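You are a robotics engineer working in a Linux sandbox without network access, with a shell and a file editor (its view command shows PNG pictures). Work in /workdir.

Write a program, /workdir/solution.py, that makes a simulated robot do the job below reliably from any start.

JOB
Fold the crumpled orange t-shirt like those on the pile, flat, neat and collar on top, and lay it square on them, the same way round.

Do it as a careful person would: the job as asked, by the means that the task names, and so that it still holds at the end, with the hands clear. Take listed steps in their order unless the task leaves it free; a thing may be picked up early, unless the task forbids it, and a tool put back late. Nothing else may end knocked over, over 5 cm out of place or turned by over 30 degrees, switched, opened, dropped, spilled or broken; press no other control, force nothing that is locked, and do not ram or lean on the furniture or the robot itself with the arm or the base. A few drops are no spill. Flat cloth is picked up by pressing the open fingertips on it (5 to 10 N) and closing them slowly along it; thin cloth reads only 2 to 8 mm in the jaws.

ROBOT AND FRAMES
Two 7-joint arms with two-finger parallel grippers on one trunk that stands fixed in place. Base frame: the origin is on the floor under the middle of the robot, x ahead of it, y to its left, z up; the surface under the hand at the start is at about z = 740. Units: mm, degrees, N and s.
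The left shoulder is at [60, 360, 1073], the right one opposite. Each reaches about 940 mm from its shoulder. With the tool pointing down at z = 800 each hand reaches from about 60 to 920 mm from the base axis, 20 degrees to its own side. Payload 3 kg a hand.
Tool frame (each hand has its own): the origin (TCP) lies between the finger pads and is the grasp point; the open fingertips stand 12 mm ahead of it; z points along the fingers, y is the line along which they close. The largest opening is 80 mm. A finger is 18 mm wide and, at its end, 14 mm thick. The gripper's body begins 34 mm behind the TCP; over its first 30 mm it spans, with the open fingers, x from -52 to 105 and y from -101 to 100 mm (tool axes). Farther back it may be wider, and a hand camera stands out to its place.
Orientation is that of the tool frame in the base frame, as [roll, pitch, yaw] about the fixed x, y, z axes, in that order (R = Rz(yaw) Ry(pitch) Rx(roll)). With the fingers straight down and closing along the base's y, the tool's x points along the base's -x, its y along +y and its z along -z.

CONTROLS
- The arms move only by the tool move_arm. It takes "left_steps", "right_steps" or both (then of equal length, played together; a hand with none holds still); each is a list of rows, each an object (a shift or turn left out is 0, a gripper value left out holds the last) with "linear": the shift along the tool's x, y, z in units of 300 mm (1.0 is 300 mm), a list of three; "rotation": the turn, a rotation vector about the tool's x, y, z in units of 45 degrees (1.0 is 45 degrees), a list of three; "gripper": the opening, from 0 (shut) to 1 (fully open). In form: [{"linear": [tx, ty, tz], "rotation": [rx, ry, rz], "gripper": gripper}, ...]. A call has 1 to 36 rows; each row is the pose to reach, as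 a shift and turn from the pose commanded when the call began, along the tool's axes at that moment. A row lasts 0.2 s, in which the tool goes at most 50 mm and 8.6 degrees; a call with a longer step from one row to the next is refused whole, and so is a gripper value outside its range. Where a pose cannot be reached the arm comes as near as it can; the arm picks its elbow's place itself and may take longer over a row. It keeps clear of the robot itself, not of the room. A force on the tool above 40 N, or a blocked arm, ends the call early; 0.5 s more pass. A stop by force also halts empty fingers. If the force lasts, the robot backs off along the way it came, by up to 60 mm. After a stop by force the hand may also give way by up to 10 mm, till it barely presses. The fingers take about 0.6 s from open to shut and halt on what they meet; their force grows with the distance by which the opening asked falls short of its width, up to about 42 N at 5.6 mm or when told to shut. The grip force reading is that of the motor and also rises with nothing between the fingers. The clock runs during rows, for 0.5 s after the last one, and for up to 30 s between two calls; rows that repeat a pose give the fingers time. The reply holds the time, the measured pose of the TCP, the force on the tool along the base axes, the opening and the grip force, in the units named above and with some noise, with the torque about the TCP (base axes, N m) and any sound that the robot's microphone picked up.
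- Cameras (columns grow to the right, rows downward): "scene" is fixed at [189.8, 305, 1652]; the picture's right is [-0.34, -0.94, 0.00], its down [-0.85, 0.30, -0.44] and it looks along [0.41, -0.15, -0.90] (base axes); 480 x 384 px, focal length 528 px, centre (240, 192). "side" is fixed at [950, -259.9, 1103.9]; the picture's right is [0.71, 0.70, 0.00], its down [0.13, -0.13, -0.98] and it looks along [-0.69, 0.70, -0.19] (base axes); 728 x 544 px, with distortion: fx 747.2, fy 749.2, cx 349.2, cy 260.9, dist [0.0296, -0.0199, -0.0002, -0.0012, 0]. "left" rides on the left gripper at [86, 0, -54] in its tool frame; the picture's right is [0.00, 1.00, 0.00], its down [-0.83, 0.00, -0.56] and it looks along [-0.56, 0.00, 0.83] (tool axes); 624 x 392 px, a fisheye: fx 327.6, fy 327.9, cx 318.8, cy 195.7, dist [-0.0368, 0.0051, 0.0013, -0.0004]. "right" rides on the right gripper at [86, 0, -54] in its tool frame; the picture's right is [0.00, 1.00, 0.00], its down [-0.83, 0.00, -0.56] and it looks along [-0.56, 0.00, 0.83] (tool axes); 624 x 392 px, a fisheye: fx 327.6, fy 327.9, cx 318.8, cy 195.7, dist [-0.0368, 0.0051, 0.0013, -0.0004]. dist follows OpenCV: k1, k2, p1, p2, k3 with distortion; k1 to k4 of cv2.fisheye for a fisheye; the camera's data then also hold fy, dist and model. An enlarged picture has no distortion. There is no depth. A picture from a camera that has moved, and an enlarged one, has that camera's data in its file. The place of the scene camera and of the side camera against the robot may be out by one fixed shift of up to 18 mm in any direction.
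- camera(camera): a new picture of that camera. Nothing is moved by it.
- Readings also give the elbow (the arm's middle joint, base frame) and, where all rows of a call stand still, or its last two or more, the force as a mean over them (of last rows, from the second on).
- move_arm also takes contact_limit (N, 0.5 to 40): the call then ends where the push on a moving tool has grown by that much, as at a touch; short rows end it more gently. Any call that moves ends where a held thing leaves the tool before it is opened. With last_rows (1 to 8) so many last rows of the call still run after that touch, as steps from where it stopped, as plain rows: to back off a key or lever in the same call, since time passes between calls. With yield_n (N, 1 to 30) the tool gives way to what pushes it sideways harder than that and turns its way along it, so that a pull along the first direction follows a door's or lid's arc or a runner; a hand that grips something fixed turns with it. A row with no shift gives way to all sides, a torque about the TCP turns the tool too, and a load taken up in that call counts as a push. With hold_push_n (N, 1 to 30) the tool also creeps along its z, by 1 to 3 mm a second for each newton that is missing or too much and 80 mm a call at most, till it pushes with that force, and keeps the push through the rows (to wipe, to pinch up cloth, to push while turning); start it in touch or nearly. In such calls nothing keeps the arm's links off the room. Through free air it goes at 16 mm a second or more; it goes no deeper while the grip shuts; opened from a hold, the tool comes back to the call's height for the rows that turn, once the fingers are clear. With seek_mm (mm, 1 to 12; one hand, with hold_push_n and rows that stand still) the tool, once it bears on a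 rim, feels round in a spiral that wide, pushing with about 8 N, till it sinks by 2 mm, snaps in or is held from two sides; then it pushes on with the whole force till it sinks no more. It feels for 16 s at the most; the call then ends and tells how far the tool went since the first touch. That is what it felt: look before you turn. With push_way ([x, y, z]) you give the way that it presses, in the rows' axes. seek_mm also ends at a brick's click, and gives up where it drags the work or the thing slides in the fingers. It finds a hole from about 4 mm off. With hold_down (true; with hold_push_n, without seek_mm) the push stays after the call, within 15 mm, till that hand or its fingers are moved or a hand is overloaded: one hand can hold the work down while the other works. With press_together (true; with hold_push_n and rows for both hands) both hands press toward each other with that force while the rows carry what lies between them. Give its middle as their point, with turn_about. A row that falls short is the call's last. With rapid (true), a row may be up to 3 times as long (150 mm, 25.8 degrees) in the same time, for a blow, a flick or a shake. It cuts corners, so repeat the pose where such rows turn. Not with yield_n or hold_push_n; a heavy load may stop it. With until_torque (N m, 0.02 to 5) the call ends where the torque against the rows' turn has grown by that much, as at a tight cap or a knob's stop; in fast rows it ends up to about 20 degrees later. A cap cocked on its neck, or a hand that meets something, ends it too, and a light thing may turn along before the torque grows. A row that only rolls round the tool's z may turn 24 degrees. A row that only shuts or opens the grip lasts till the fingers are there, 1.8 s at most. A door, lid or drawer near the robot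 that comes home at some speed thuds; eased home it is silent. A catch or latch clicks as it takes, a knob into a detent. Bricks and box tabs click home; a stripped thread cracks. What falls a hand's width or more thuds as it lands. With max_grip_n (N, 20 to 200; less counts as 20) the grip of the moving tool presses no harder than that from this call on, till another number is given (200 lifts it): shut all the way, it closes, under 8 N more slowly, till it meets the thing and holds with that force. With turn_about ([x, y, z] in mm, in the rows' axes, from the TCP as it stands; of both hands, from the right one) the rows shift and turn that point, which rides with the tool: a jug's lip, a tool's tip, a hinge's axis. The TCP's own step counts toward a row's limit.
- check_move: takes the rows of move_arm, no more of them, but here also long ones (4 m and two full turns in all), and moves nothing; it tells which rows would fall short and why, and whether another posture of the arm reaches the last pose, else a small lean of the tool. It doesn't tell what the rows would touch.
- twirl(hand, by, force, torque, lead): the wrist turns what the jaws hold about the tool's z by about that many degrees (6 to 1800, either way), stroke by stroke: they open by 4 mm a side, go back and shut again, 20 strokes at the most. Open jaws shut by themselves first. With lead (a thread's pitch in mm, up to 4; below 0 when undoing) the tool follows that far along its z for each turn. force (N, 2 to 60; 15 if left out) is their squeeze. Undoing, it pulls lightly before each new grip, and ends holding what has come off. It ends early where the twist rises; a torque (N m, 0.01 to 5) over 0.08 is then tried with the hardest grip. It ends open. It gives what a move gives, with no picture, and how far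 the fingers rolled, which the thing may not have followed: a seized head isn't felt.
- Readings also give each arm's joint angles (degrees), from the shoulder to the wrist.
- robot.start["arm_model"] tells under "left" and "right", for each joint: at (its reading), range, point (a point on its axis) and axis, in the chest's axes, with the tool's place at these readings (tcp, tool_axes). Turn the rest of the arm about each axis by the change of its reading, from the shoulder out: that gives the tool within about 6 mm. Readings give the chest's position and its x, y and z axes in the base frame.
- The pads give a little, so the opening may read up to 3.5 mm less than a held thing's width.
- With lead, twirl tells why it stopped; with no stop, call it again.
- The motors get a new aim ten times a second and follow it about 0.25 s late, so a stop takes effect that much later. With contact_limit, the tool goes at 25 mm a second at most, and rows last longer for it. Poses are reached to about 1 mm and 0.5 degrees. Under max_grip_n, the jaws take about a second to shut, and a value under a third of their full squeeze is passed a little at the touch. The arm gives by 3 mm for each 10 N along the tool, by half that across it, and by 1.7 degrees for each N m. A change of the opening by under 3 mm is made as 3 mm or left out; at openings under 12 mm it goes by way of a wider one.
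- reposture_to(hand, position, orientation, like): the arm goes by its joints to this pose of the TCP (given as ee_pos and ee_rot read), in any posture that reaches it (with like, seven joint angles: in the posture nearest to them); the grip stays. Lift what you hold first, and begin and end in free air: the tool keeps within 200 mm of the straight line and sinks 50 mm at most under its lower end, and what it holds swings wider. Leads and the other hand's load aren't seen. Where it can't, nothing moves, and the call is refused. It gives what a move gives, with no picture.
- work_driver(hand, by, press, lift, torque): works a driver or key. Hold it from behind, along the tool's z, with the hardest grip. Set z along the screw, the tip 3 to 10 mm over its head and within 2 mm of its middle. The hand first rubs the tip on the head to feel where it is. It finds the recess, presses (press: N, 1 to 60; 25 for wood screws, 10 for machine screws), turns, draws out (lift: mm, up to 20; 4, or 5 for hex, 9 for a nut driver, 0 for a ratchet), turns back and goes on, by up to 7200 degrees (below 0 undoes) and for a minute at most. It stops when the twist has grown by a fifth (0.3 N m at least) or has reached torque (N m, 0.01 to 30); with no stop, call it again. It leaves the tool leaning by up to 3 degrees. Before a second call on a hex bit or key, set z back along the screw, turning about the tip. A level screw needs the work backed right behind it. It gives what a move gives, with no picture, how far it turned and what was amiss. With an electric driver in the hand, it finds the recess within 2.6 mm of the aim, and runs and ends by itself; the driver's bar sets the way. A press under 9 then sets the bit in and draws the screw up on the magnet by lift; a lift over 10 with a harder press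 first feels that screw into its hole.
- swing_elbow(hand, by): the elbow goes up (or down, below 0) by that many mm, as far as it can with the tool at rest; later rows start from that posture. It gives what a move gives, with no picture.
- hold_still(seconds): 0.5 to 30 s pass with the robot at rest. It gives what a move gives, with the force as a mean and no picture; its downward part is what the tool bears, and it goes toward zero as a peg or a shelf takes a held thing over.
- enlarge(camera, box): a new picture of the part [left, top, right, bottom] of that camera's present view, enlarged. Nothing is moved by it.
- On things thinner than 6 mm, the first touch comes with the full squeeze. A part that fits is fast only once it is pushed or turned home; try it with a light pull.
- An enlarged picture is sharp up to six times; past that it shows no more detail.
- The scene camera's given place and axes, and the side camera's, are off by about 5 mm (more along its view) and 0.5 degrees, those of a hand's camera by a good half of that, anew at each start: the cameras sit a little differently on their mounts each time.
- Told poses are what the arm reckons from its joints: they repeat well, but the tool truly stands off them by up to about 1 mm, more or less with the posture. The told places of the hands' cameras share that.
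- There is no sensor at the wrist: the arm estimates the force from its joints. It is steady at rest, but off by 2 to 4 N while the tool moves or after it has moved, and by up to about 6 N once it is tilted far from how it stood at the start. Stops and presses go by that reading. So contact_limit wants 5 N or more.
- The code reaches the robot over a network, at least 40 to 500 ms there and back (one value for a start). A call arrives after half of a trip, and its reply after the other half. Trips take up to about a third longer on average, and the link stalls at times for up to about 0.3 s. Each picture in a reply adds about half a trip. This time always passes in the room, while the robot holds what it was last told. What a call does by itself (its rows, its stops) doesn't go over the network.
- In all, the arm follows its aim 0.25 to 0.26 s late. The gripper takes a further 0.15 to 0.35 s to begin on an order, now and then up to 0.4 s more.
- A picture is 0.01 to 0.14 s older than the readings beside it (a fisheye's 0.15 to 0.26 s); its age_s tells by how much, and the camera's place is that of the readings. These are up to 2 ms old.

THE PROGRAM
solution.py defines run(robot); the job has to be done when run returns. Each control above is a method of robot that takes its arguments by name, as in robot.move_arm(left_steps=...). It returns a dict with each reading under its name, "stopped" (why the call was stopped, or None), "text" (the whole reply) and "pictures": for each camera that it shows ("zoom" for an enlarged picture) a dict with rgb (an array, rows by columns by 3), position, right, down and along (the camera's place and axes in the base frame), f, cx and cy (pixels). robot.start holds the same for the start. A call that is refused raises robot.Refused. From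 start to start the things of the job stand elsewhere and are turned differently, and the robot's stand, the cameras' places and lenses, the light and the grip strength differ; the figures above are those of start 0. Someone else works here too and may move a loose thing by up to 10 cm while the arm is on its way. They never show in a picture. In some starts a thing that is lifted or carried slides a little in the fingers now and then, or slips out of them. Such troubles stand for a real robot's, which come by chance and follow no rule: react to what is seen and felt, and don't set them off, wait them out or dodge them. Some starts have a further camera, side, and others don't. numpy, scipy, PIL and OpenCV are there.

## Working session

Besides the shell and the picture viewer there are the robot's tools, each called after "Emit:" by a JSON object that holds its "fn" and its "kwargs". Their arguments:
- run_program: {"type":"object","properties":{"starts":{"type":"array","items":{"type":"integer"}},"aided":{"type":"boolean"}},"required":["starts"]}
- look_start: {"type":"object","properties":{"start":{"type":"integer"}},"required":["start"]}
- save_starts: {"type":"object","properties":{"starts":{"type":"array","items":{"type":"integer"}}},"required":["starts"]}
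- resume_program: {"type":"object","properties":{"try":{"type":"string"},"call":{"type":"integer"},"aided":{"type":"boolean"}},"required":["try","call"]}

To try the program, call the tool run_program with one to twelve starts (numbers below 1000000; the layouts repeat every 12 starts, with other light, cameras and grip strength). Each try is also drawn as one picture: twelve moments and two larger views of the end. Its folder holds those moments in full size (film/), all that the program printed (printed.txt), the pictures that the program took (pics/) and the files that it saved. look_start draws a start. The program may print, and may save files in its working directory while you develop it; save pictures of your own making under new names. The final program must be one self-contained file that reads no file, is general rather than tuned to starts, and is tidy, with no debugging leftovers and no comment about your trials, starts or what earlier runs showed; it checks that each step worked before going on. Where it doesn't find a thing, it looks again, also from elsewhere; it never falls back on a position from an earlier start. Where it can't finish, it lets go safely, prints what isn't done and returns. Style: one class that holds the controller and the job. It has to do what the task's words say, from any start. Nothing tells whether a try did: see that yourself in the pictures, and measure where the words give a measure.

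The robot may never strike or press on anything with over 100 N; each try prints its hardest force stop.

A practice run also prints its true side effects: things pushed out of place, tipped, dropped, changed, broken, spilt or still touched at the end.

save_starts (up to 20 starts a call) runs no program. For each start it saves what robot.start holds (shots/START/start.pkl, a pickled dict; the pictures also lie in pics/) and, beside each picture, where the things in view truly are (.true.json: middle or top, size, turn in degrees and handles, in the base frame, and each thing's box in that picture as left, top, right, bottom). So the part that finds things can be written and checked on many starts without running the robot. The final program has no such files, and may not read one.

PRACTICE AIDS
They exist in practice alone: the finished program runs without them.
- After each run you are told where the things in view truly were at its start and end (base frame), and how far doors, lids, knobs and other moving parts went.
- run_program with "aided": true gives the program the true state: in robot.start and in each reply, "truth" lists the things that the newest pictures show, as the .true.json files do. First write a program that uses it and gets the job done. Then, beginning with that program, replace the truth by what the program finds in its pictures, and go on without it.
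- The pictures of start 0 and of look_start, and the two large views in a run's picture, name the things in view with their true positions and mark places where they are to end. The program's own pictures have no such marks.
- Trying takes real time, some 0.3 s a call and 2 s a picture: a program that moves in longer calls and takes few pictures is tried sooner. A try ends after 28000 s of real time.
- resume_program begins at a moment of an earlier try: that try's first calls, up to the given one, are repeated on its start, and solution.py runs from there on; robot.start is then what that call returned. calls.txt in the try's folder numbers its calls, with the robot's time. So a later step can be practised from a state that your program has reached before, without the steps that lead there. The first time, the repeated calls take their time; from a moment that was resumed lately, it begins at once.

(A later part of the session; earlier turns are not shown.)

Emit:
{"fn": "run_program", "kwargs": {"starts": [72,73,74,75,76,77,78,79,80,81,82,83]}}

```text
start 72: the program ran to its end; ended at 344 s after 209 calls; force stops 0; side effects: none; picture: runs/044_start72/film.png
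truly, at the start (base frame, mm): orange t-shirt middle [465.0, 389.0, 768.0], its own corners (two of the hem, then the upper outer ends) [[378.0, 175.0, 745.0], [296.0, 610.0, 742.0], [575.0, 418.0, 745.0], [549.0, 347.0, 741.0]], the middle of its top edge [528.0, 412.0, 779.0], 27% lying open; folded orange t-shirt middle [480.0, -94.0, 769.0], turned -89.0 degrees; folded orange t-shirt middle [486.0, -102.0, 749.0], turned -91.0 degrees
truly, at the end (base frame, mm): orange t-shirt middle [453.0, -88.0, 792.0], its own corners (two of the hem, then the upper outer ends) [[562.0, -20.0, 790.0], [545.0, -134.0, 786.0], [483.0, -55.0, 796.0], [430.0, -55.0, 784.0]], the middle of its top edge [580.0, -108.0, 783.0], 28% lying open; folded orange t-shirt middle [481.0, -94.0, 769.0], turned -89.0 degrees; folded orange t-shirt middle [487.0, -102.0, 749.0], turned -91.0 degrees

start 73: the program ran to its end; ended at 490 s after 272 calls; force stops 0; side effects: none; picture: runs/044_start73/film.png
truly, at the start (base frame, mm): orange t-shirt middle [540.0, -131.0, 768.0], its own corners (two of the hem, then the upper outer ends) [[470.0, -351.0, 745.0], [355.0, 77.0, 742.0], [649.0, -94.0, 745.0], [627.0, -167.0, 741.0]], the middle of its top edge [602.0, -103.0, 779.0], 27% lying open; folded orange t-shirt middle [530.0, -544.0, 769.0], turned -89.0 degrees; folded orange t-shirt middle [536.0, -552.0, 749.0], turned -91.0 degrees
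truly, at the end (base frame, mm): orange t-shirt middle [504.0, -534.0, 792.0], its own corners (two of the hem, then the upper outer ends) [[631.0, -472.0, 790.0], [605.0, -588.0, 783.0], [528.0, -515.0, 806.0], [484.0, -484.0, 794.0]], the middle of its top edge [687.0, -539.0, 781.0], 29% lying open; folded orange t-shirt middle [532.0, -529.0, 769.0], turned -90.0 degrees

start 74: the program ran to its end; ended at 676 s after 347 calls; force stops 0; side effects: none; picture: runs/044_start74/film.png
truly, at the start (base frame, mm): orange t-shirt middle [577.0, 43.0, 768.0], its own corners (two of the hem, then the upper outer ends) [[457.0, -154.0, 745.0], [447.0, 289.0, 742.0], [691.0, 54.0, 745.0], [653.0, -12.0, 741.0]], the middle of its top edge [643.0, 55.0, 779.0], 27% lying open; folded orange t-shirt middle [530.0, -444.0, 769.0], turned -89.0 degrees; folded orange t-shirt middle [536.0, -452.0, 749.0], turned -91.0 degrees
truly, at the end (base frame, mm): orange t-shirt middle [500.0, -434.0, 791.0], its own corners (two of the hem, then the upper outer ends) [[631.0, -352.0, 789.0], [609.0, -519.0, 786.0], [520.0, -416.0, 800.0], [496.0, -417.0, 784.0]], the middle of its top edge [685.0, -437.0, 781.0], 30% lying open; folded orange t-shirt middle [533.0, -426.0, 769.0], turned -91.0 degrees; folded orange t-shirt middle [538.0, -430.0, 749.0], turned -93.0 degrees

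start 75: the program ran to its end; ended at 405 s after 241 calls; force stops 0; side effects: none; picture: runs/044_start75/film.png
truly, at the start (base frame, mm): orange t-shirt middle [669.0, 113.0, 768.0], its own corners (two of the hem, then the upper outer ends) [[592.0, -105.0, 745.0], [490.0, 326.0, 742.0], [778.0, 147.0, 745.0], [755.0, 75.0, 741.0]], the middle of its top edge [730.0, 139.0, 779.0], 27% lying open; folded orange t-shirt middle [630.0, -344.0, 769.0], turned -89.0 degrees; folded orange t-shirt middle [636.0, -352.0, 749.0], turned -91.0 degrees
truly, at the end (base frame, mm): orange t-shirt middle [599.0, -347.0, 792.0], its own corners (two of the hem, then the upper outer ends) [[700.0, -310.0, 789.0], [696.0, -374.0, 785.0], [674.0, -288.0, 794.0], [575.0, -361.0, 789.0]], the middle of its top edge [768.0, -356.0, 781.0], 27% lying open; folded orange t-shirt middle [633.0, -341.0, 769.0], turned -89.0 degrees; folded orange t-shirt middle [638.0, -342.0, 749.0], turned -90.0 degrees

start 76: the program ran to its end; ended at 370 s after 182 calls; force stops 18, the hardest at 51 N; side effects: none; picture: runs/044_start76/film.png
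truly, at the start (base frame, mm): orange t-shirt middle [631.0, 66.0, 768.0], its own corners (two of the hem, then the upper outer ends) [[534.0, -143.0, 745.0], [473.0, 295.0, 742.0], [742.0, 90.0, 745.0], [713.0, 20.0, 741.0]], the middle of its top edge [694.0, 87.0, 779.0], 27% lying open; folded orange t-shirt middle [630.0, -394.0, 769.0], turned -89.0 degrees; folded orange t-shirt middle [636.0, -402.0, 749.0], turned -91.0 degrees
truly, at the end (base frame, mm): orange t-shirt middle [620.0, 147.0, 776.0], its own corners (two of the hem, then the upper outer ends) [[755.0, -126.0, 750.0], [648.0, 66.0, 741.0], [523.0, 293.0, 770.0], [679.0, 221.0, 744.0]], the middle of its top edge [596.0, 190.0, 841.0], 19% lying open; folded orange t-shirt middle [630.0, -394.0, 769.0], turned -89.0 degrees
Trying again: the shirt slipped from the right hand
Trying again: the shirt slipped from the left hand
Trying again: the shirt slipped from the right hand
Trying again: the shirt slipped from the right hand
Trying again: the shirt slipped from the right hand
Trying again: the shirt slipped from the right hand
Trying again: an arm could not follow its way
Trying again: an arm could not follow its way
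Trying again: an arm could not follow its way
Trying again: the shirt slipped from the right hand
Trying again: an arm could not follow its way
Not done: the shirt is not folded neatly on the pile
Not done: the shirt slipped from the right hand

start 77: the program ran to its end; ended at 423 s after 254 calls; force stops 0; side effects: none; picture: runs/044_start77/film.png
truly, at the start (base frame, mm): orange t-shirt middle [676.0, -54.0, 768.0], its own corners (two of the hem, then the upper outer ends) [[557.0, -252.0, 745.0], [541.0, 191.0, 742.0], [790.0, -42.0, 745.0], [753.0, -109.0, 741.0]], the middle of its top edge [741.0, -41.0, 780.0], 27% lying open; folded orange t-shirt middle [630.0, -494.0, 769.0], turned -89.0 degrees; folded orange t-shirt middle [636.0, -502.0, 749.0], turned -91.0 degrees
truly, at the end (base frame, mm): orange t-shirt middle [589.0, -487.0, 791.0], its own corners (two of the hem, then the upper outer ends) [[706.0, -428.0, 789.0], [651.0, -546.0, 795.0], [639.0, -454.0, 797.0], [587.0, -491.0, 784.0]], the middle of its top edge [779.0, -507.0, 781.0], 30% lying open; folded orange t-shirt middle [622.0, -484.0, 769.0], turned -91.0 degrees; folded orange t-shirt middle [628.0, -489.0, 749.0], turned -93.0 degrees

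start 78: the program ran to its end; ended at 565 s after 307 calls; force stops 0; side effects: none; picture: runs/044_start78/film.png
truly, at the start (base frame, mm): orange t-shirt middle [645.0, -80.0, 768.0], its own corners (two of the hem, then the upper outer ends) [[530.0, -280.0, 745.0], [509.0, 162.0, 742.0], [759.0, -66.0, 745.0], [723.0, -133.0, 741.0]], the middle of its top edge [711.0, -66.0, 779.0], 26% lying open; folded orange t-shirt middle [630.0, -494.0, 769.0], turned -89.0 degrees; folded orange t-shirt middle [636.0, -502.0, 749.0], turned -91.0 degrees
truly, at the end (base frame, mm): orange t-shirt middle [594.0, -471.0, 792.0], its own corners (two of the hem, then the upper outer ends) [[717.0, -420.0, 791.0], [690.0, -525.0, 791.0], [622.0, -430.0, 801.0], [602.0, -444.0, 791.0]], the middle of its top edge [768.0, -505.0, 781.0], 28% lying open; folded orange t-shirt middle [632.0, -475.0, 769.0], turned -90.0 degrees

start 79: the program ran to its end; ended at 468 s after 252 calls; force stops 0; side effects: none; picture: runs/044_start79/film.png
truly, at the start (base frame, mm): orange t-shirt middle [528.0, 51.0, 768.0], its own corners (two of the hem, then the upper outer ends) [[512.0, -179.0, 745.0], [301.0, 210.0, 742.0], [625.0, 113.0, 745.0], [621.0, 37.0, 741.0]], the middle of its top edge [581.0, 93.0, 779.0], 27% lying open; folded orange t-shirt middle [480.0, -394.0, 769.0], turned -89.0 degrees; folded orange t-shirt middle [486.0, -402.0, 749.0], turned -91.0 degrees
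truly, at the end (base frame, mm): orange t-shirt middle [456.0, -377.0, 790.0], its own corners (two of the hem, then the upper outer ends) [[568.0, -304.0, 787.0], [553.0, -411.0, 785.0], [505.0, -335.0, 791.0], [462.0, -390.0, 784.0]], the middle of its top edge [624.0, -389.0, 781.0], 29% lying open; folded orange t-shirt middle [483.0, -376.0, 769.0], turned -90.0 degrees

start 80: the program ran to its end; ended at 776 s after 372 calls; force stops 0; side effects: none; picture: runs/044_start80/film.png
truly, at the start (base frame, mm): orange t-shirt middle [672.0, 204.0, 768.0], its own corners (two of the hem, then the upper outer ends) [[588.0, -11.0, 745.0], [500.0, 423.0, 742.0], [782.0, 234.0, 745.0], [756.0, 163.0, 741.0]], the middle of its top edge [734.0, 228.0, 779.0], 26% lying open; folded orange t-shirt middle [630.0, -244.0, 769.0], turned -89.0 degrees; folded orange t-shirt middle [636.0, -252.0, 749.0], turned -91.0 degrees
truly, at the end (base frame, mm): orange t-shirt middle [593.0, -228.0, 791.0], its own corners (two of the hem, then the upper outer ends) [[711.0, -160.0, 788.0], [690.0, -296.0, 785.0], [626.0, -187.0, 793.0], [622.0, -259.0, 784.0]], the middle of its top edge [777.0, -259.0, 781.0], 29% lying open; folded orange t-shirt middle [622.0, -232.0, 769.0], turned -93.0 degrees

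start 81: the program ran to its end; ended at 1105 s after 530 calls; force stops 0; side effects: none; picture: runs/044_start81/film.png
truly, at the start (base frame, mm): orange t-shirt middle [533.0, 46.0, 768.0], its own corners (two of the hem, then the upper outer ends) [[505.0, -183.0, 745.0], [314.0, 216.0, 742.0], [633.0, 102.0, 745.0], [626.0, 27.0, 741.0]], the middle of its top edge [588.0, 85.0, 779.0], 27% lying open; folded orange t-shirt middle [480.0, -394.0, 769.0], turned -89.0 degrees; folded orange t-shirt middle [486.0, -402.0, 749.0], turned -91.0 degrees
truly, at the end (base frame, mm): orange t-shirt middle [485.0, 208.0, 746.0], its own corners (two of the hem, then the upper outer ends) [[288.0, -123.0, 747.0], [501.0, 42.0, 742.0], [828.0, 344.0, 746.0], [519.0, 336.0, 752.0]], the middle of its top edge [487.0, 500.0, 742.0], 64% lying open; folded orange t-shirt middle [480.0, -394.0, 769.0], turned -89.0 degrees
Trying again: the collar does not show
Trying again: an arm could not follow its way
Not done: the shirt is not folded neatly on the pile

start 82: the program ran to its end; ended at 371 s after 216 calls; force stops 0; side effects: none; picture: runs/044_start82/film.png
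truly, at the start (base frame, mm): orange t-shirt middle [478.0, 388.0, 768.0], its own corners (two of the hem, then the upper outer ends) [[401.0, 171.0, 745.0], [300.0, 601.0, 742.0], [587.0, 422.0, 745.0], [563.0, 350.0, 741.0]], the middle of its top edge [539.0, 414.0, 779.0], 26% lying open; folded orange t-shirt middle [480.0, -94.0, 769.0], turned -89.0 degrees; folded orange t-shirt middle [486.0, -102.0, 749.0], turned -91.0 degrees
truly, at the end (base frame, mm): orange t-shirt middle [445.0, -85.0, 792.0], its own corners (two of the hem, then the upper outer ends) [[571.0, -21.0, 784.0], [538.0, -168.0, 799.0], [476.0, -87.0, 814.0], [482.0, -76.0, 784.0]], the middle of its top edge [628.0, -107.0, 781.0], 29% lying open; folded orange t-shirt middle [480.0, -94.0, 769.0], turned -89.0 degrees; folded orange t-shirt middle [486.0, -102.0, 749.0], turned -91.0 degrees

start 83: the program ran to its end; ended at 452 s after 193 calls; force stops 8, the hardest at 46 N; side effects: none; picture: runs/044_start83/film.png
truly, at the start (base frame, mm): orange t-shirt middle [540.0, -172.0, 768.0], its own corners (two of the hem, then the upper outer ends) [[439.0, -379.0, 745.0], [388.0, 61.0, 742.0], [653.0, -150.0, 745.0], [622.0, -219.0, 741.0]], the middle of its top edge [605.0, -153.0, 779.0], 26% lying open; folded orange t-shirt middle [530.0, -644.0, 769.0], turned -89.0 degrees; folded orange t-shirt middle [536.0, -652.0, 749.0], turned -91.0 degrees
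truly, at the end (base frame, mm): orange t-shirt middle [635.0, 161.0, 772.0], its own corners (two of the hem, then the upper outer ends) [[613.0, 244.0, 761.0], [716.0, 269.0, 775.0], [626.0, 196.0, 750.0], [721.0, 77.0, 741.0]], the middle of its top edge [549.0, 207.0, 741.0], 17% lying open; folded orange t-shirt middle [544.0, -643.0, 769.0], turned -87.0 degrees
Trying again: a shoulder stayed on the table
Trying again: an arm could not follow its way
Trying again: an arm could not follow its way
Trying again: an arm could not follow its way
Trying again: an arm could not follow its way
Trying again: an arm could not follow its way
Trying again: an arm could not follow its way
Trying again: an arm could not follow its way
Not done: the shirt is not folded neatly on the pile
Not done: an arm could not follow its way
```

```bash
cd /workdir; for s in 72 73 74 75 76 77 78 79 80 81 82 83; do echo "== $s"; grep -E '^(STEP|SETBACK|lay flaws|strip flaws|inspect)' runs/044_start$s/log.txt | cut -c1-150 | sed 's/\[\[.*//; s/ front.*//' | tr '\n' ';' | sed 's/STEP //g'; echo; done
```

```text
== 72
shake_out 0 False;fold_near_side 0 False;lay flaws [ 0.5  0.3  0.3  0.1  0.   0.2 -0.2];fold_far_side 1 True;strip flaws [0.2 0.1 0.4 0.2] ;fold_in_half 1 True;lay_on_pile 1 True;inspect [-98.6  -5.3] 1.0 [172.9 216.8 145.3 149.8];inspect [23.  -4.1] -0.5 [174.9 174.7 148.8 151.6];inspect [20.8 -3.1] -0.5 [173.  175.6 150.6 151.7];inspect [22.1 -3.3] -0.5 [174.9 173.6 150.6 151.7];
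== 73
shake_out 0 False;fold_near_side 0 False;lay flaws [ 0.2  0.4  1.   0.6  0.3  0.3 -0.2];fold_near_side 1 True;fold_near_side 2 False;lay flaws [0.3 0.6 0.1 0.4 0.4 0.3 0.4];fold_far_side 3 True;strip flaws [0.2 0.6 0.6 0.3] ;fold_in_half 3 True;lay_on_pile 3 True;inspect [-87.6 -13.8] -8.0 [177.9 226.7 138.  150.8];inspect [28.2 -9.1] -5.0 [191.8 170.3 142.6 152.6];inspect [25.2 -9.2] -3.5 [197.  171.7 146.9 152.7];inspect [13.2 -7.1] -6.0 [185. 183. 149. 149.];
== 74
shake_out 0 False;fold_near_side 0 False;lay flaws [ 0.2  0.3  0.8  0.7  0.1  0.1 -0. ];fold_far_side 1 True;strip flaws [ 0.2  0.5  1.  -0. ] ;fold_near_side 1 True;fold_near_side 2 False;lay flaws [0.9 0.3 1.5 0.4 0.5 0.2 0. ];fold_near_side 3 True;fold_near_side 4 False;lay flaws [0.3 0.6 0.3 0.2 0.3 0.2 0.2];fold_far_side 5 True;strip flaws [ 0.2  0.1  0.8 -0. ] ;fold_in_half 5 True;lay_on_pile 5 True;inspect [-74.1 -20.5] -1.1 [178.4 215.1 151.5 153.8];inspect [ 23.5 -12.2] 0.4 [194.2 175.1 153.8 153.2];inspect [ 21.2 -14.1] 0.4 [193.  178.3 157.  153.2];inspect [ 13.5 -15.9] 2.0 [187.9 185.8 153.5 153.7];
== 75
shake_out 0 False;fold_near_side 0 False;lay flaws [ 0.2  0.3  0.1  0.2  0.2  0.4 -0. ];fold_far_side 1 True;strip flaws [0.3 0.6 0.  1. ] ;fold_in_half 1 True;lay_on_pile 1 True;inspect [-109.2    1.1] 3.6 [178.  222.5 139.3 137.2];inspect [24.2  1.1] 3.6 [180.1 181.6 141.4 137.1];inspect [20.5  3.4] 3.6 [181.9 183.7 141.5 137.3];inspect [21.1 -0.8] 1.2 [181.6 181.6 141.4 141.1];
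== 76
shake_out 0 False;fold_near_side 0 False;lay flaws [0.2 0.3 0.1 0.4 0.2 0.4 0. ];fold_far_side 1 True;SETBACK the shirt slipped from the right hand;open_out 1 True;SETBACK the shirt slipped from the left hand;fold_near_side 0 False;SETBACK the shirt slipped from the right hand;open_out 1 False;take_tip 0 False;SETBACK the shirt slipped from the right hand;take_tip 0 False;SETBACK the shirt slipped from the right hand;take_tip 0 False;SETBACK the shirt slipped from the right hand;take_tip 0 False;SETBACK an arm could not follow its way;open_out 0 False;SETBACK an arm could not follow its way;open_out 0 False;SETBACK an arm could not follow its way;open_out 0 False;SETBACK the shirt slipped from the right hand;take_tip 0 False;SETBACK an arm could not follow its way;
== 77
shake_out 0 False;fold_near_side 0 False;lay flaws [ 0.3  0.1  0.3  0.1  0.3  0.  -0.2];fold_far_side 1 True;strip flaws [0.2 0.9 0.6 0.5] ;fold_in_half 1 True;lay_on_pile 1 True;inspect [-126.1   -5.3] 2.5 [176.9 228.1 144.3 147.7];inspect [30.1 -2.5] -2.0 [197.9 179.  145.  149.6];inspect [25.1 -3.9] -3.5 [195.9 183.  144.9 149.6];inspect [21.5  2. ] 0.2 [193.6 190.2 149.1 148.3];
== 78
shake_out 0 False;fold_near_side 0 False;lay flaws [0.3 0.3 0.3 0.3 0.1 0.  0.3];fold_far_side 1 True;strip flaws [0.5 0.5 0.3 1.5] ;fold_near_side 1 True;fold_near_side 2 False;lay flaws [0.6 0.7 1.  0.2 0.4 0.1 0.2];fold_far_side 3 True;strip flaws [0.3 0.6 0.9 0.1] ;fold_in_half 3 True;lay_on_pile 3 True;inspect [-103.1  -16.8] -4.2 [177.1 217.6 148.6 143.7];inspect [31.8 -8.5] 3.3 [177.  175.5 154.7 145.9];inspect [25.2 -9.6] -2.7 [177.  177.1 155.5 146. ];inspect [ 22.4 -20.4] 4.5 [180.2 180.4 148.7 149. ];
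== 79
shake_out 0 False;fold_near_side 0 False;lay flaws [ 0.4  0.2  0.4  0.4  0.2  0.3 -0. ];fold_far_side 1 True;strip flaws [ 0.3  0.   0.6 -0. ] ;fold_in_half 1 True;lay_on_pile 1 True;inspect [-85.8  -4.5] -0.3 [176.4 206.8 157.  143.9];inspect [28.5 -0.4] -0.3 [196.2 172.7 158.7 143.6];inspect [28.2 -1.1] -0.3 [198.2 171.5 156.7 146.6];inspect [12.5 -8.7] 2.4 [185.4 185.5 149.4 149.5];
== 80
shake_out 0 False;fold_near_side 0 False;lay flaws [0.3 0.4 0.5 0.7 0.6 0.8 0.2];fold_far_side 1 True;strip flaws [0.3 1.5 0.5 0.9] ;fold_near_side 1 True;fold_near_side 2 False;lay flaws [0.5 0.7 0.3 1.6 0.5 0.8 0.4];fold_near_side 3 True;fold_near_side 4 False;lay flaws [0.7 0.6 0.5 0.8 0.5 0.1 0.3];fold_far_side 5 True;strip flaws [0.6 2.4 1.1 1.3] ;fold_near_side 5 True;fold_near_side 6 False;lay flaws [0.6 0.7 0.8 0.4 0.7 0.5 0.1];fold_far_side 7 True;strip flaws [0.4 0.8 0.6 0.8] ;fold_in_half 7 True;lay_on_pile 7 True;inspect [-106.8  -21.1] -1.5 [178. 222. 139. 145.];inspect [ 34.  -14.2] 1.5 [198. 178. 145. 137.];inspect [ 30.1 -12.6] 1.5 [200. 180. 149. 137.];inspect [ 19.  -22.1] 0.1 [193.  192.4 141.  143.2];
== 81
shake_out 0 False;fold_near_side 0 False;lay flaws [1.4 0.8 2.9 1.2 0.1 0.  0.6];fold_near_side 1 True;fold_near_side 2 False;lay flaws [1.1 1.  3.  0.3 0.5 0.2 0.3];fold_near_side 3 True;fold_near_side 4 False;lay flaws [0.8 1.1 2.4 1.2 0.4 0.3 0.7];fold_near_side 5 True;fold_near_side 6 False;lay flaws [1.2 1.  2.5 0.3 0.2 0.7 0.4];fold_near_side 7 True;fold_near_side 8 False;take_tip 9 True;SETBACK the collar does not show;open_out 0 False;take_tip 0 False;fold_near_side 0 False;smooth_sleeve 1 True;lay flaws [1.4 1.5 2.7 2.3 0.4 3.1 0. ];fold_near_side 1 True;fold_near_side 2 False;SETBACK an arm could not follow its way;open_out 3 False;take_tip 0 False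;take_tip 0 False;
== 82
shake_out 0 False;fold_near_side 0 False;lay flaws [ 0.2  0.3  0.3  0.2  0.2  0.3 -0. ];fold_far_side 1 True;strip flaws [ 0.1  0.2  0.7 -0. ] ;fold_in_half 1 True;lay_on_pile 1 True;inspect [-116.7  -14.1] 2.5 [176.1 226.6 149.5 148.3];inspect [13.4  3.1] -6.5 [193.1 183.6 156.2 146.7];inspect [9.8 1. ] -6.5 [193.1 186.2 156.2 148.8];inspect [10.2  0.7] -8.0 [193.1 186.1 156.2 148.8];
== 83
shake_out 0 False;fold_near_side 0 False;lay flaws [ 0.6  0.3  0.1  0.4  0.1  0.4 -0. ];fold_far_side 1 True;strip flaws [0.2 0.3 0.5 0.1] ;fold_in_half 1 True;lay_on_pile 1 True;SETBACK a shoulder stayed on the table;lay_on_pile 1 True;SETBACK an arm could not follow its way;open_out 1 True;SETBACK an arm could not follow its way;open_out 0 False;SETBACK an arm could not follow its way;open_out 0 False;SETBACK an arm could not follow its way;open_out 0 False;SETBACK an arm could not follow its way;open_out 0 False;SETBACK an arm could not follow its way;open_out 0 False;SETBACK an arm could not follow its way;
```

View /workdir/runs/044_start76/film.png

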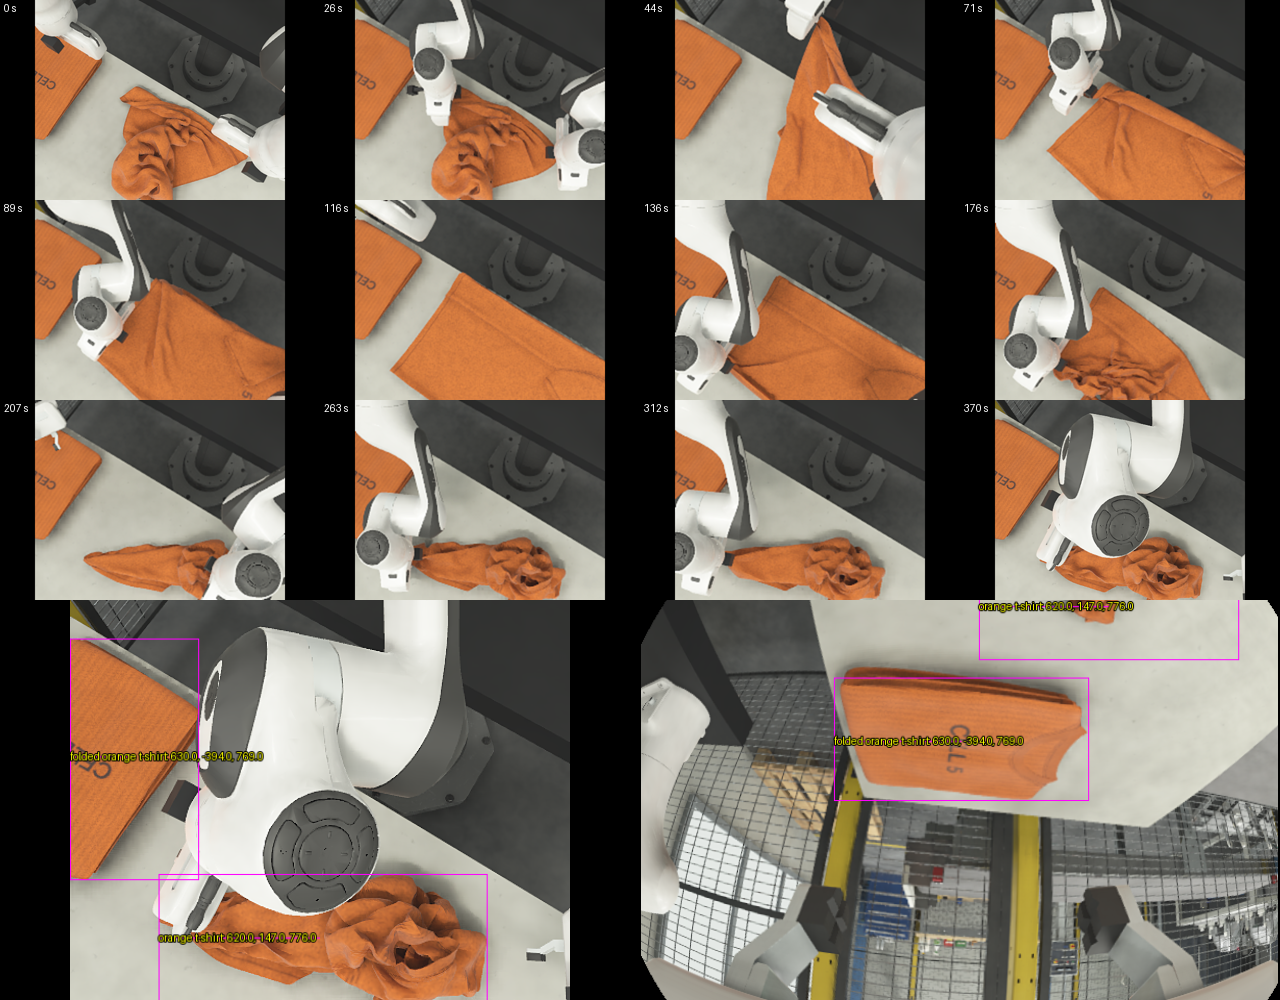

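```bash
cd /workdir && cut -c1-330 runs/044_start76/log.txt | head -130
```

```text
variant {}
  #1 t=2.2 (1) l[450,146,1292] F[-1,0,-1] o80.2 j[11,95,108,25] r[449,-353,1292] F[0,-1,-2] o80.2 j[-3,103,110,2]
pile [ 615. -399.] 0.0 [354. 278.]
table 418.0 616.0 -682.0
work [ 568.  -127.3]
  #4 t=5.2 (7) l[588,373,1292] F[-2,-1,0] o80.2 j[-2,72,114,-2] r[548,-127,1290] F[0,-1,-3] o80.2 j[10,70,113,26]
pile [ 619.9 -396.2] 0.8 [354.5 276.9]
map 1 after call 6
tips 436.1 54.6
STEP shake_out 0 False
tips 436.1 54.6
  #7 t=10.1 (15) l[482,268,852] F[-1,-3,0] o36.1 j[4,150,24,-47] r[522,-122,852] F[0,-2,0] o36.1 j[14,134,30,-88]
share left 4.3 1962
share right 6.4 1972
  #10 t=11.8 (19) l[486,268,793] F[0,-2,2] o36.1 j[3,148,15,-45] r[521,-123,792] F[2,0,1] o36.1 j[11,132,23,-84]
  #11 t=15.9 (39) l[486,268,757] F[-2,0,3] o36.1 j[2,146,10,-45] r[522,-123,756] F[-2,-2,2] o36.1 j[9,131,19,-83]
  #12 t=17.3 (48) l[486,268,758] F[-1,-1,1] o36.1 j[2,147,10,-44] r[521,-123,756] F[-1,0,0] o36.1 j[9,131,18,-83]
  #13 t=18.1 (55) l[486,268,757] F[-1,-1,4] o36.1 j[2,147,10,-45] r[521,-123,756] F[-1,0,4] o36.1 j[9,131,18,-83]
  #14 t=20.2 (73) l[486,268,757] F[-1,-3,3] o16.7 j[3,146,10,-45] r[521,-123,756] F[1,1,3] o17.1 j[10,131,18,-83]
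  #15 t=25.9 (126) l[487,268,757] F[0,-2,4] o6.1 j[2,146,10,-45] r[521,-123,756] F[0,0,3] o7.2 j[10,131,18,-83]
  #16 t=32.0 (198) l[810,400,1442] F[0,-4,0] o3.4 j[-3,47,64,-94] r[816,5,1437] F[-1,0,-1] o3.0 j[16,41,35,-60]
  #18 t=36.6 (250) l[340,399,1062] F[0,-1,1] o3.4 j[-5,163,68,-94] r[340,2,1061] F[2,1,-1] o2.7 j[25,136,58,-44]
  #19 t=37.9 (264) l[340,399,1062] F[0,-2,1] o39.5 j[-5,163,68,-94] r[341,2,1061] F[2,1,-1] o2.7 j[25,136,59,-44]
  #20 t=39.5 (280) l[339,399,1142] F[1,-1,2] o39.5 j[-4,152,80,-94] r[341,2,1061] F[1,0,-2] o2.7 j[25,136,59,-44]
  #21 t=40.5 (290) l[340,400,1142] F[0,0,2] o39.5 j[-4,152,80,-94] r[321,-68,1011] F[0,-2,0] o2.7 j[22,152,51,-50]
  #22 t=43.9 (320) l[570,181,1292] F[0,-2,0] o79.4 j[26,69,114,22] r[321,-67,1011] F[1,-2,-3] o2.7 j[22,152,52,-50]
  #23 t=45.2 (331) l[570,180,1292] F[0,-3,-1] o79.4 j[13,69,114,20] r[321,-68,1011] F[1,-2,-2] o2.7 j[22,152,52,-50]
map 2 after call 24
chest [814. 202.] 6.0 86.69361 9.608271
ink 0
shoulder [758.  72.] [ -69.3 -123.4] True
  #25 t=49.4 (365) l[759,74,824] F[1,0,1] o53.6 j[7,70,55,26] r[321,-67,1011] F[1,-2,-3] o2.7 j[22,152,52,-50]
share left 2.9 1941
  #27 t=50.8 (378) l[758,72,764] F[-1,-1,1] o53.6 j[6,68,51,26] r[321,-67,1011] F[1,-2,-3] o2.7 j[22,152,52,-50]
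  #28 t=52.7 (393) l[760,72,757] F[-1,-1,3] o53.6 j[6,66,51,26] r[321,-67,1011] F[1,-2,-3] o2.7 j[22,152,52,-50]
  #29 t=53.5 (400) l[759,72,757] F[-1,-2,5] o53.6 j[6,67,50,26] r[321,-67,1011] F[1,-2,-3] o2.7 j[22,152,52,-50]
  #30 t=55.9 (421) l[760,72,757] F[-2,-4,6] o25.1 j[6,66,51,26] r[321,-67,1011] F[1,-2,-3] o2.7 j[22,152,52,-50]
  #31 t=56.9 (431) l[760,72,757] F[-2,-4,7] o4.6 j[6,67,50,26] r[321,-67,1011] F[1,-2,-3] o2.7 j[22,152,52,-50]
  #32 t=63.2 (501) l[954,392,1292] F[3,-3,5] o4.2 j[-8,48,22,83] r[937,-209,1294] F[-2,2,-2] o2.7 j[5,48,26,-78]
touch 310.0 600.7
  #33 t=71.1 (584) l[423,458,768] F[-2,-2,2] o3.8 j[-4,158,5,63] r[510,-142,769] F[2,-1,0] o2.7 j[10,135,18,-52]
  #34 t=72.5 (598) l[422,458,768] F[-2,-1,1] o39.5 j[-4,158,5,63] r[510,-142,768] F[2,-1,0] o39.5 j[10,135,18,-52]
  #35 t=74.1 (611) l[390,459,848] F[-1,-2,0] o39.5 j[-18,164,23,76] r[477,-143,848] F[0,0,-1] o39.5 j[17,143,25,-56]
work [ 568.  -127.3]
  #36 t=77.7 (628) l[586,372,1292] F[-1,1,1] o79.8 j[-15,73,114,-3] r[547,-127,1292] F[2,-1,-3] o79.4 j[16,71,112,27]
pile [ 620.3 -394.9] 0.5 [354.4 276.3]
map 3 after call 38
chest [494. 530.] 96.0 83.473305 77.94815
ink 86
STEP fold_near_side 0 False
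chest [494. 530.] 96.0 83.473305 77.94815
hem [ 721.4 -138.1] 81.5 4.3 3.8
spots [651.8 483.2] [633.  -93.5] 577.0
  #39 t=82.9 (635) l[653,485,825] F[-2,-3,2] o53.6 j[-8,115,35,-108] r[632,-94,823] F[1,0,-2] o53.6 j[18,108,38,-52]
share left 7.9 1964
share right 1.0 1968
  #42 t=84.8 (642) l[652,483,763] F[1,-2,0] o53.6 j[-6,113,29,-109] r[633,-94,764] F[0,-2,0] o53.6 j[16,106,34,-51]
  #43 t=86.6 (655) l[652,483,756] F[0,0,4] o53.6 j[-6,113,28,-109] r[633,-94,756] F[0,-3,1] o53.6 j[15,105,33,-50]
  #44 t=87.9 (664) l[652,483,756] F[0,0,3] o53.6 j[-6,113,28,-109] r[633,-93,755] F[0,-2,1] o53.6 j[15,105,33,-51]
  #45 t=88.7 (669) l[652,483,756] F[-2,-1,6] o53.6 j[-6,113,28,-109] r[633,-93,755] F[0,-2,4] o53.6 j[15,105,33,-51]
  #46 t=90.8 (688) l[653,483,756] F[-1,-1,6] o27.0 j[-6,112,28,-109] r[633,-93,755] F[-1,-2,5] o26.6 j[15,106,32,-51]
  #47 t=96.5 (748) l[652,482,756] F[1,-1,6] o3.8 j[-6,113,28,-109] r[633,-93,755] F[-1,-1,6] o4.6 j[15,105,33,-51]
swing
  #48 t=97.7 (763) l[653,482,756] F[-1,-1,5] o3.8 j[-6,112,28,-109] r[633,-93,755] F[0,-1,7] o4.6 j[4,106,31,-60] !! ['right hand SHORT: row 1']
  #49 t=103.5 (830) l[955,428,1292] F[1,-2,4] o3.8 j[-3,47,21,-96] r[936,-179,1214] F[-1,2,-2] o4.2 j[4,49,32,-76]
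touch 310.0 606.0
  #50 t=109.6 (893) l[446,494,768] F[1,-1,1] o3.4 j[-5,152,9,-117] r[440,-112,767] F[2,-1,1] o4.2 j[4,144,12,-51]
  #51 t=110.8 (905) l[446,494,768] F[0,-1,1] o39.5 j[-5,152,9,-117] r[440,-112,767] F[1,-1,1] o40.3 j[4,144,12,-51]
  #52 t=112.5 (912) l[413,494,848] F[0,-2,0] o39.5 j[-12,160,20,-110] r[408,-112,847] F[1,-2,-1] o40.3 j[9,152,22,-52]
work [ 568.  -127.3]
  #53 t=116.0 (915) l[588,372,1292] F[-2,-4,0] o79.4 j[4,72,114,-1] r[546,-128,1291] F[0,0,-2] o80.2 j[6,71,112,26]
pile [ 620.4 -394.9] 0.5 [354.2 276.3]
map 4 after call 55
chest [562. 550.] 90.0 92.840034 82.01171
ink 0
chest [562. 550.] 90.0 92.840034 82.01171
hem [ 802.5 -141.5] 88.7 2.9 1.8
lay flaws [0.2 0.3 0.1 0.4 0.2 0.4 0. ]
STEP fold_far_side 1 True
chest [562. 550.] 90.0 92.840034 82.01171
hem [ 802.5 -141.5] 88.7 2.9 1.8
spots -89.9 -216.7 -579.4 -98.1 0.0
  #56 t=122.0 (924) l[907,370,825] F[0,-1,0] o43.7 j[6,57,36,-16] r[795,-118,824] F[0,1,-1] o44.1 j[9,61,59,-68]
share left 6.2 1951
share right 2.5 1967
  #59 t=123.9 (932) l[907,370,764] F[0,-3,1] o43.7 j[6,50,34,-16] r[796,-120,763] F[0,-1,-1] o44.1 j[9,58,56,-68]
  #60 t=126.0 (948) l[908,370,758] F[0,-3,2] o43.7 j[6,48,35,-16] r[795,-121,755] F[0,0,1] o44.1 j[9,57,55,-68]
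  #61 t=127.0 (957) l[907,370,758] F[0,-4,3] o43.7 j[6,49,34,-16] r[795,-120,755] F[0,-2,4] o44.1 j[9,57,56,-68]
  #62 t=127.8 (964) l[907,370,758] F[-1,-4,5] o43.7 j[6,48,34,-16] r[795,-120,755] F[0,-2,4] o44.1 j[9,57,56,-68]
  #63 t=129.0 (974) l[907,370,758] F[-1,-4,6] o21.7 j[6,48,34,-16] r[795,-119,755] F[-1,-2,4] o22.0 j[9,56,56,-68]
  #64 t=134.6 (1019) l[907,370,758] F[-1,-3,9] o4.6 j[6,49,34,-16] r[795,-119,755] F[0,0,6] o2.7 j[9,57,55,-68]
  #65 t=136.4 (1036) l[844,370,839] F[-1,-1,3] o4.6 j[3,62,56,-13] r[755,-124,768] F[3,-1,-7] o2.7 j[9,77,47,-66] !! ['stopped in row 6 (right hand): the force on the tool passed its limit at 43 N (the readings are from after the stop); the commanded pose is now the measured one']
  #66 t=137.4 (1049) l[826,370,848] F[-3,-2,0] o4.6 j[3,68,56,-16] r[751,-124,782] F[7,-2,-11] o1.9 j[9,79,47,-65] !! ['stopped in row 3 (right hand): the force on the tool passed its limit at 45 N (the readings are from after the stop); the commanded pose is now the measured one']
  #67 t=138.7 (1064) l[792,370,884] F[0,-2,2] o4.6 j[6,80,54,-28] r[737,-126,792] F[6,-3,-10] o1.5 j[9,84,46,-64] !! ['stopped in row 4 (right hand): the force on the tool passed its limit at 40 N (the readings are from after the stop); the commanded pose is now the measured one']
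  #68 t=140.1 (1085) l[716,369,905] F[-1,-3,0] o4.6 j[11,102,49,-49] r[708,-120,815] F[1,0,-1] o0.0 j[11,92,45,-64] !! ['stopped in row 4 (right hand): the held thing left the tool; the commanded pose is now the measured one']
SETBACK the shirt slipped from the right hand
STEP open_out 1 True
  #69 t=142.2 (1120) l[716,369,1190] F[0,-2,1] o0.0 j[12,76,85,-51] r[708,-120,815] F[0,0,-2] o0.0 j[11,92,45,-64] !! ['stopped in row 6 (left hand): the held thing left the tool; the commanded pose is now the measured one']
SETBACK the shirt slipped from the left hand
work [ 568.  -127.3]
  #70 t=145.6 (1131) l[588,313,1292] F[2,-1,-2] o80.2 j[10,72,114,6] r[548,-186,1292] F[2,0,-2] o79.4 j[5,76,112,19]
pile [ 619.6 -397.1] 1.0 [354.6 275.4]
map 5 after call 72
chest [598. 494.] 91.5 31.301504 18.50619
ink 0
STEP fold_near_side 0 False
chest [598. 494.] 91.5 31.301504 18.50619
hem [ 737.1 -110.1] 61.7 14.9 -26.0
spots [727.  458.4] [730.4 -97.3] 555.7
  #73 t=150.4 (1138) l[726,458,824] F[-1,-1,2] o54.0 j[10,97,43,-92] r[731,-98,824] F[1,0,0] o53.6 j[12,83,50,-62]
share left 4.0 1963
share right 5.0 1963
  #76 t=152.2 (1145) l[728,458,765] F[0,-2,1] o54.0 j[10,95,38,-91] r[730,-97,764] F[0,0,-2] o53.6 j[11,81,45,-62]
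  #77 t=154.1 (1161) l[728,458,758] F[1,0,3] o54.0 j[10,95,38,-91] r[731,-96,756] F[-1,0,0] o53.6 j[11,80,44,-62]
  #78 t=155.1 (1171) l[728,458,757] F[1,0,2] o54.0 j[10,95,38,-91] r[731,-97,756] F[0,1,5] o53.6 j[11,81,44,-62]
  #79 t=155.9 (1180) l[728,458,757] F[0,0,6] o54.0 j[10,94,38,-91] r[731,-97,756] F[-1,1,5] o53.6 j[11,80,44,-62]
  #80 t=161.6 (1233) l[728,458,757] F[-1,-1,6] o27.4 j[10,94,38,-91] r[731,-98,756] F[-3,-1,4] o26.2 j[11,80,44,-62]
  #81 t=167.2 (1297) l[728,458,757] F[0,-2,7] o2.7 j[10,94,38,-91] r[731,-98,756] F[0,-2,5] o8.4 j[11,80,44,-62]
  #82 t=168.0 (1309) l[728,458,758] F[0,-2,2] o2.7 j[10,95,38,-91] r[731,-98,756] F[0,-2,5] o8.4 j[11,80,44,-62]
  #83 t=169.2 (1323) l[728,458,758] F[0,-1,2] o39.5 j[10,95,38,-91] r[731,-98,756] F[0,-3,5] o8.4 j[11,80,44,-62]
  #84 t=170.8 (1342) l[727,459,838] F[-2,-1,-1] o39.5 j[12,97,44,-92] r[731,-98,756] F[0,-3,5] o8.4 j[11,80,44,-62]
  #85 t=172.3 (1357) l[724,445,823] F[-1,-2,0] o53.6 j[11,99,42,-91] r[731,-98,756] F[-1,-3,5] o8.4 j[11,80,44,-62]
share left 6.8 1961
  #87 t=173.6 (1374) l[725,445,765] F[0,-1,2] o53.6 j[10,96,37,-89] r[731,-98,756] F[0,-2,5] o8.4 j[11,80,44,-62]
  #88 t=175.4 (1395) l[725,445,758] F[-1,0,3] o53.6 j[10,96,37,-89] r[731,-98,756] F[0,-2,1] o5.7 j[11,80,44,-62]
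  #89 t=176.3 (1405) l[725,445,757] F[-2,-1,8] o53.6 j[10,96,37,-89] r[731,-98,756] F[0,-2,2] o5.7 j[11,80,44,-62]
  #90 t=177.5 (1423) l[725,445,757] F[-3,0,10] o27.0 j[10,96,37,-89] r[731,-98,756] F[0,-2,1] o5.7 j[11,80,44,-62]
  #91 t=183.1 (1493) l[725,445,757] F[-3,-1,10] o4.6 j[10,96,37,-89] r[731,-98,756] F[0,-2,2] o5.7 j[11,80,44,-62]
  #92 t=186.0 (1542) l[797,457,1048] F[0,-3,0] o2.7 j[13,65,76,-93] r[796,-124,1033] F[0,0,0] o0.0 j[14,52,80,-69] !! ['stopped in row 11 (right hand): the held thing left the tool; the commanded pose is now the measured one']
SETBACK the shirt slipped from the right hand
```

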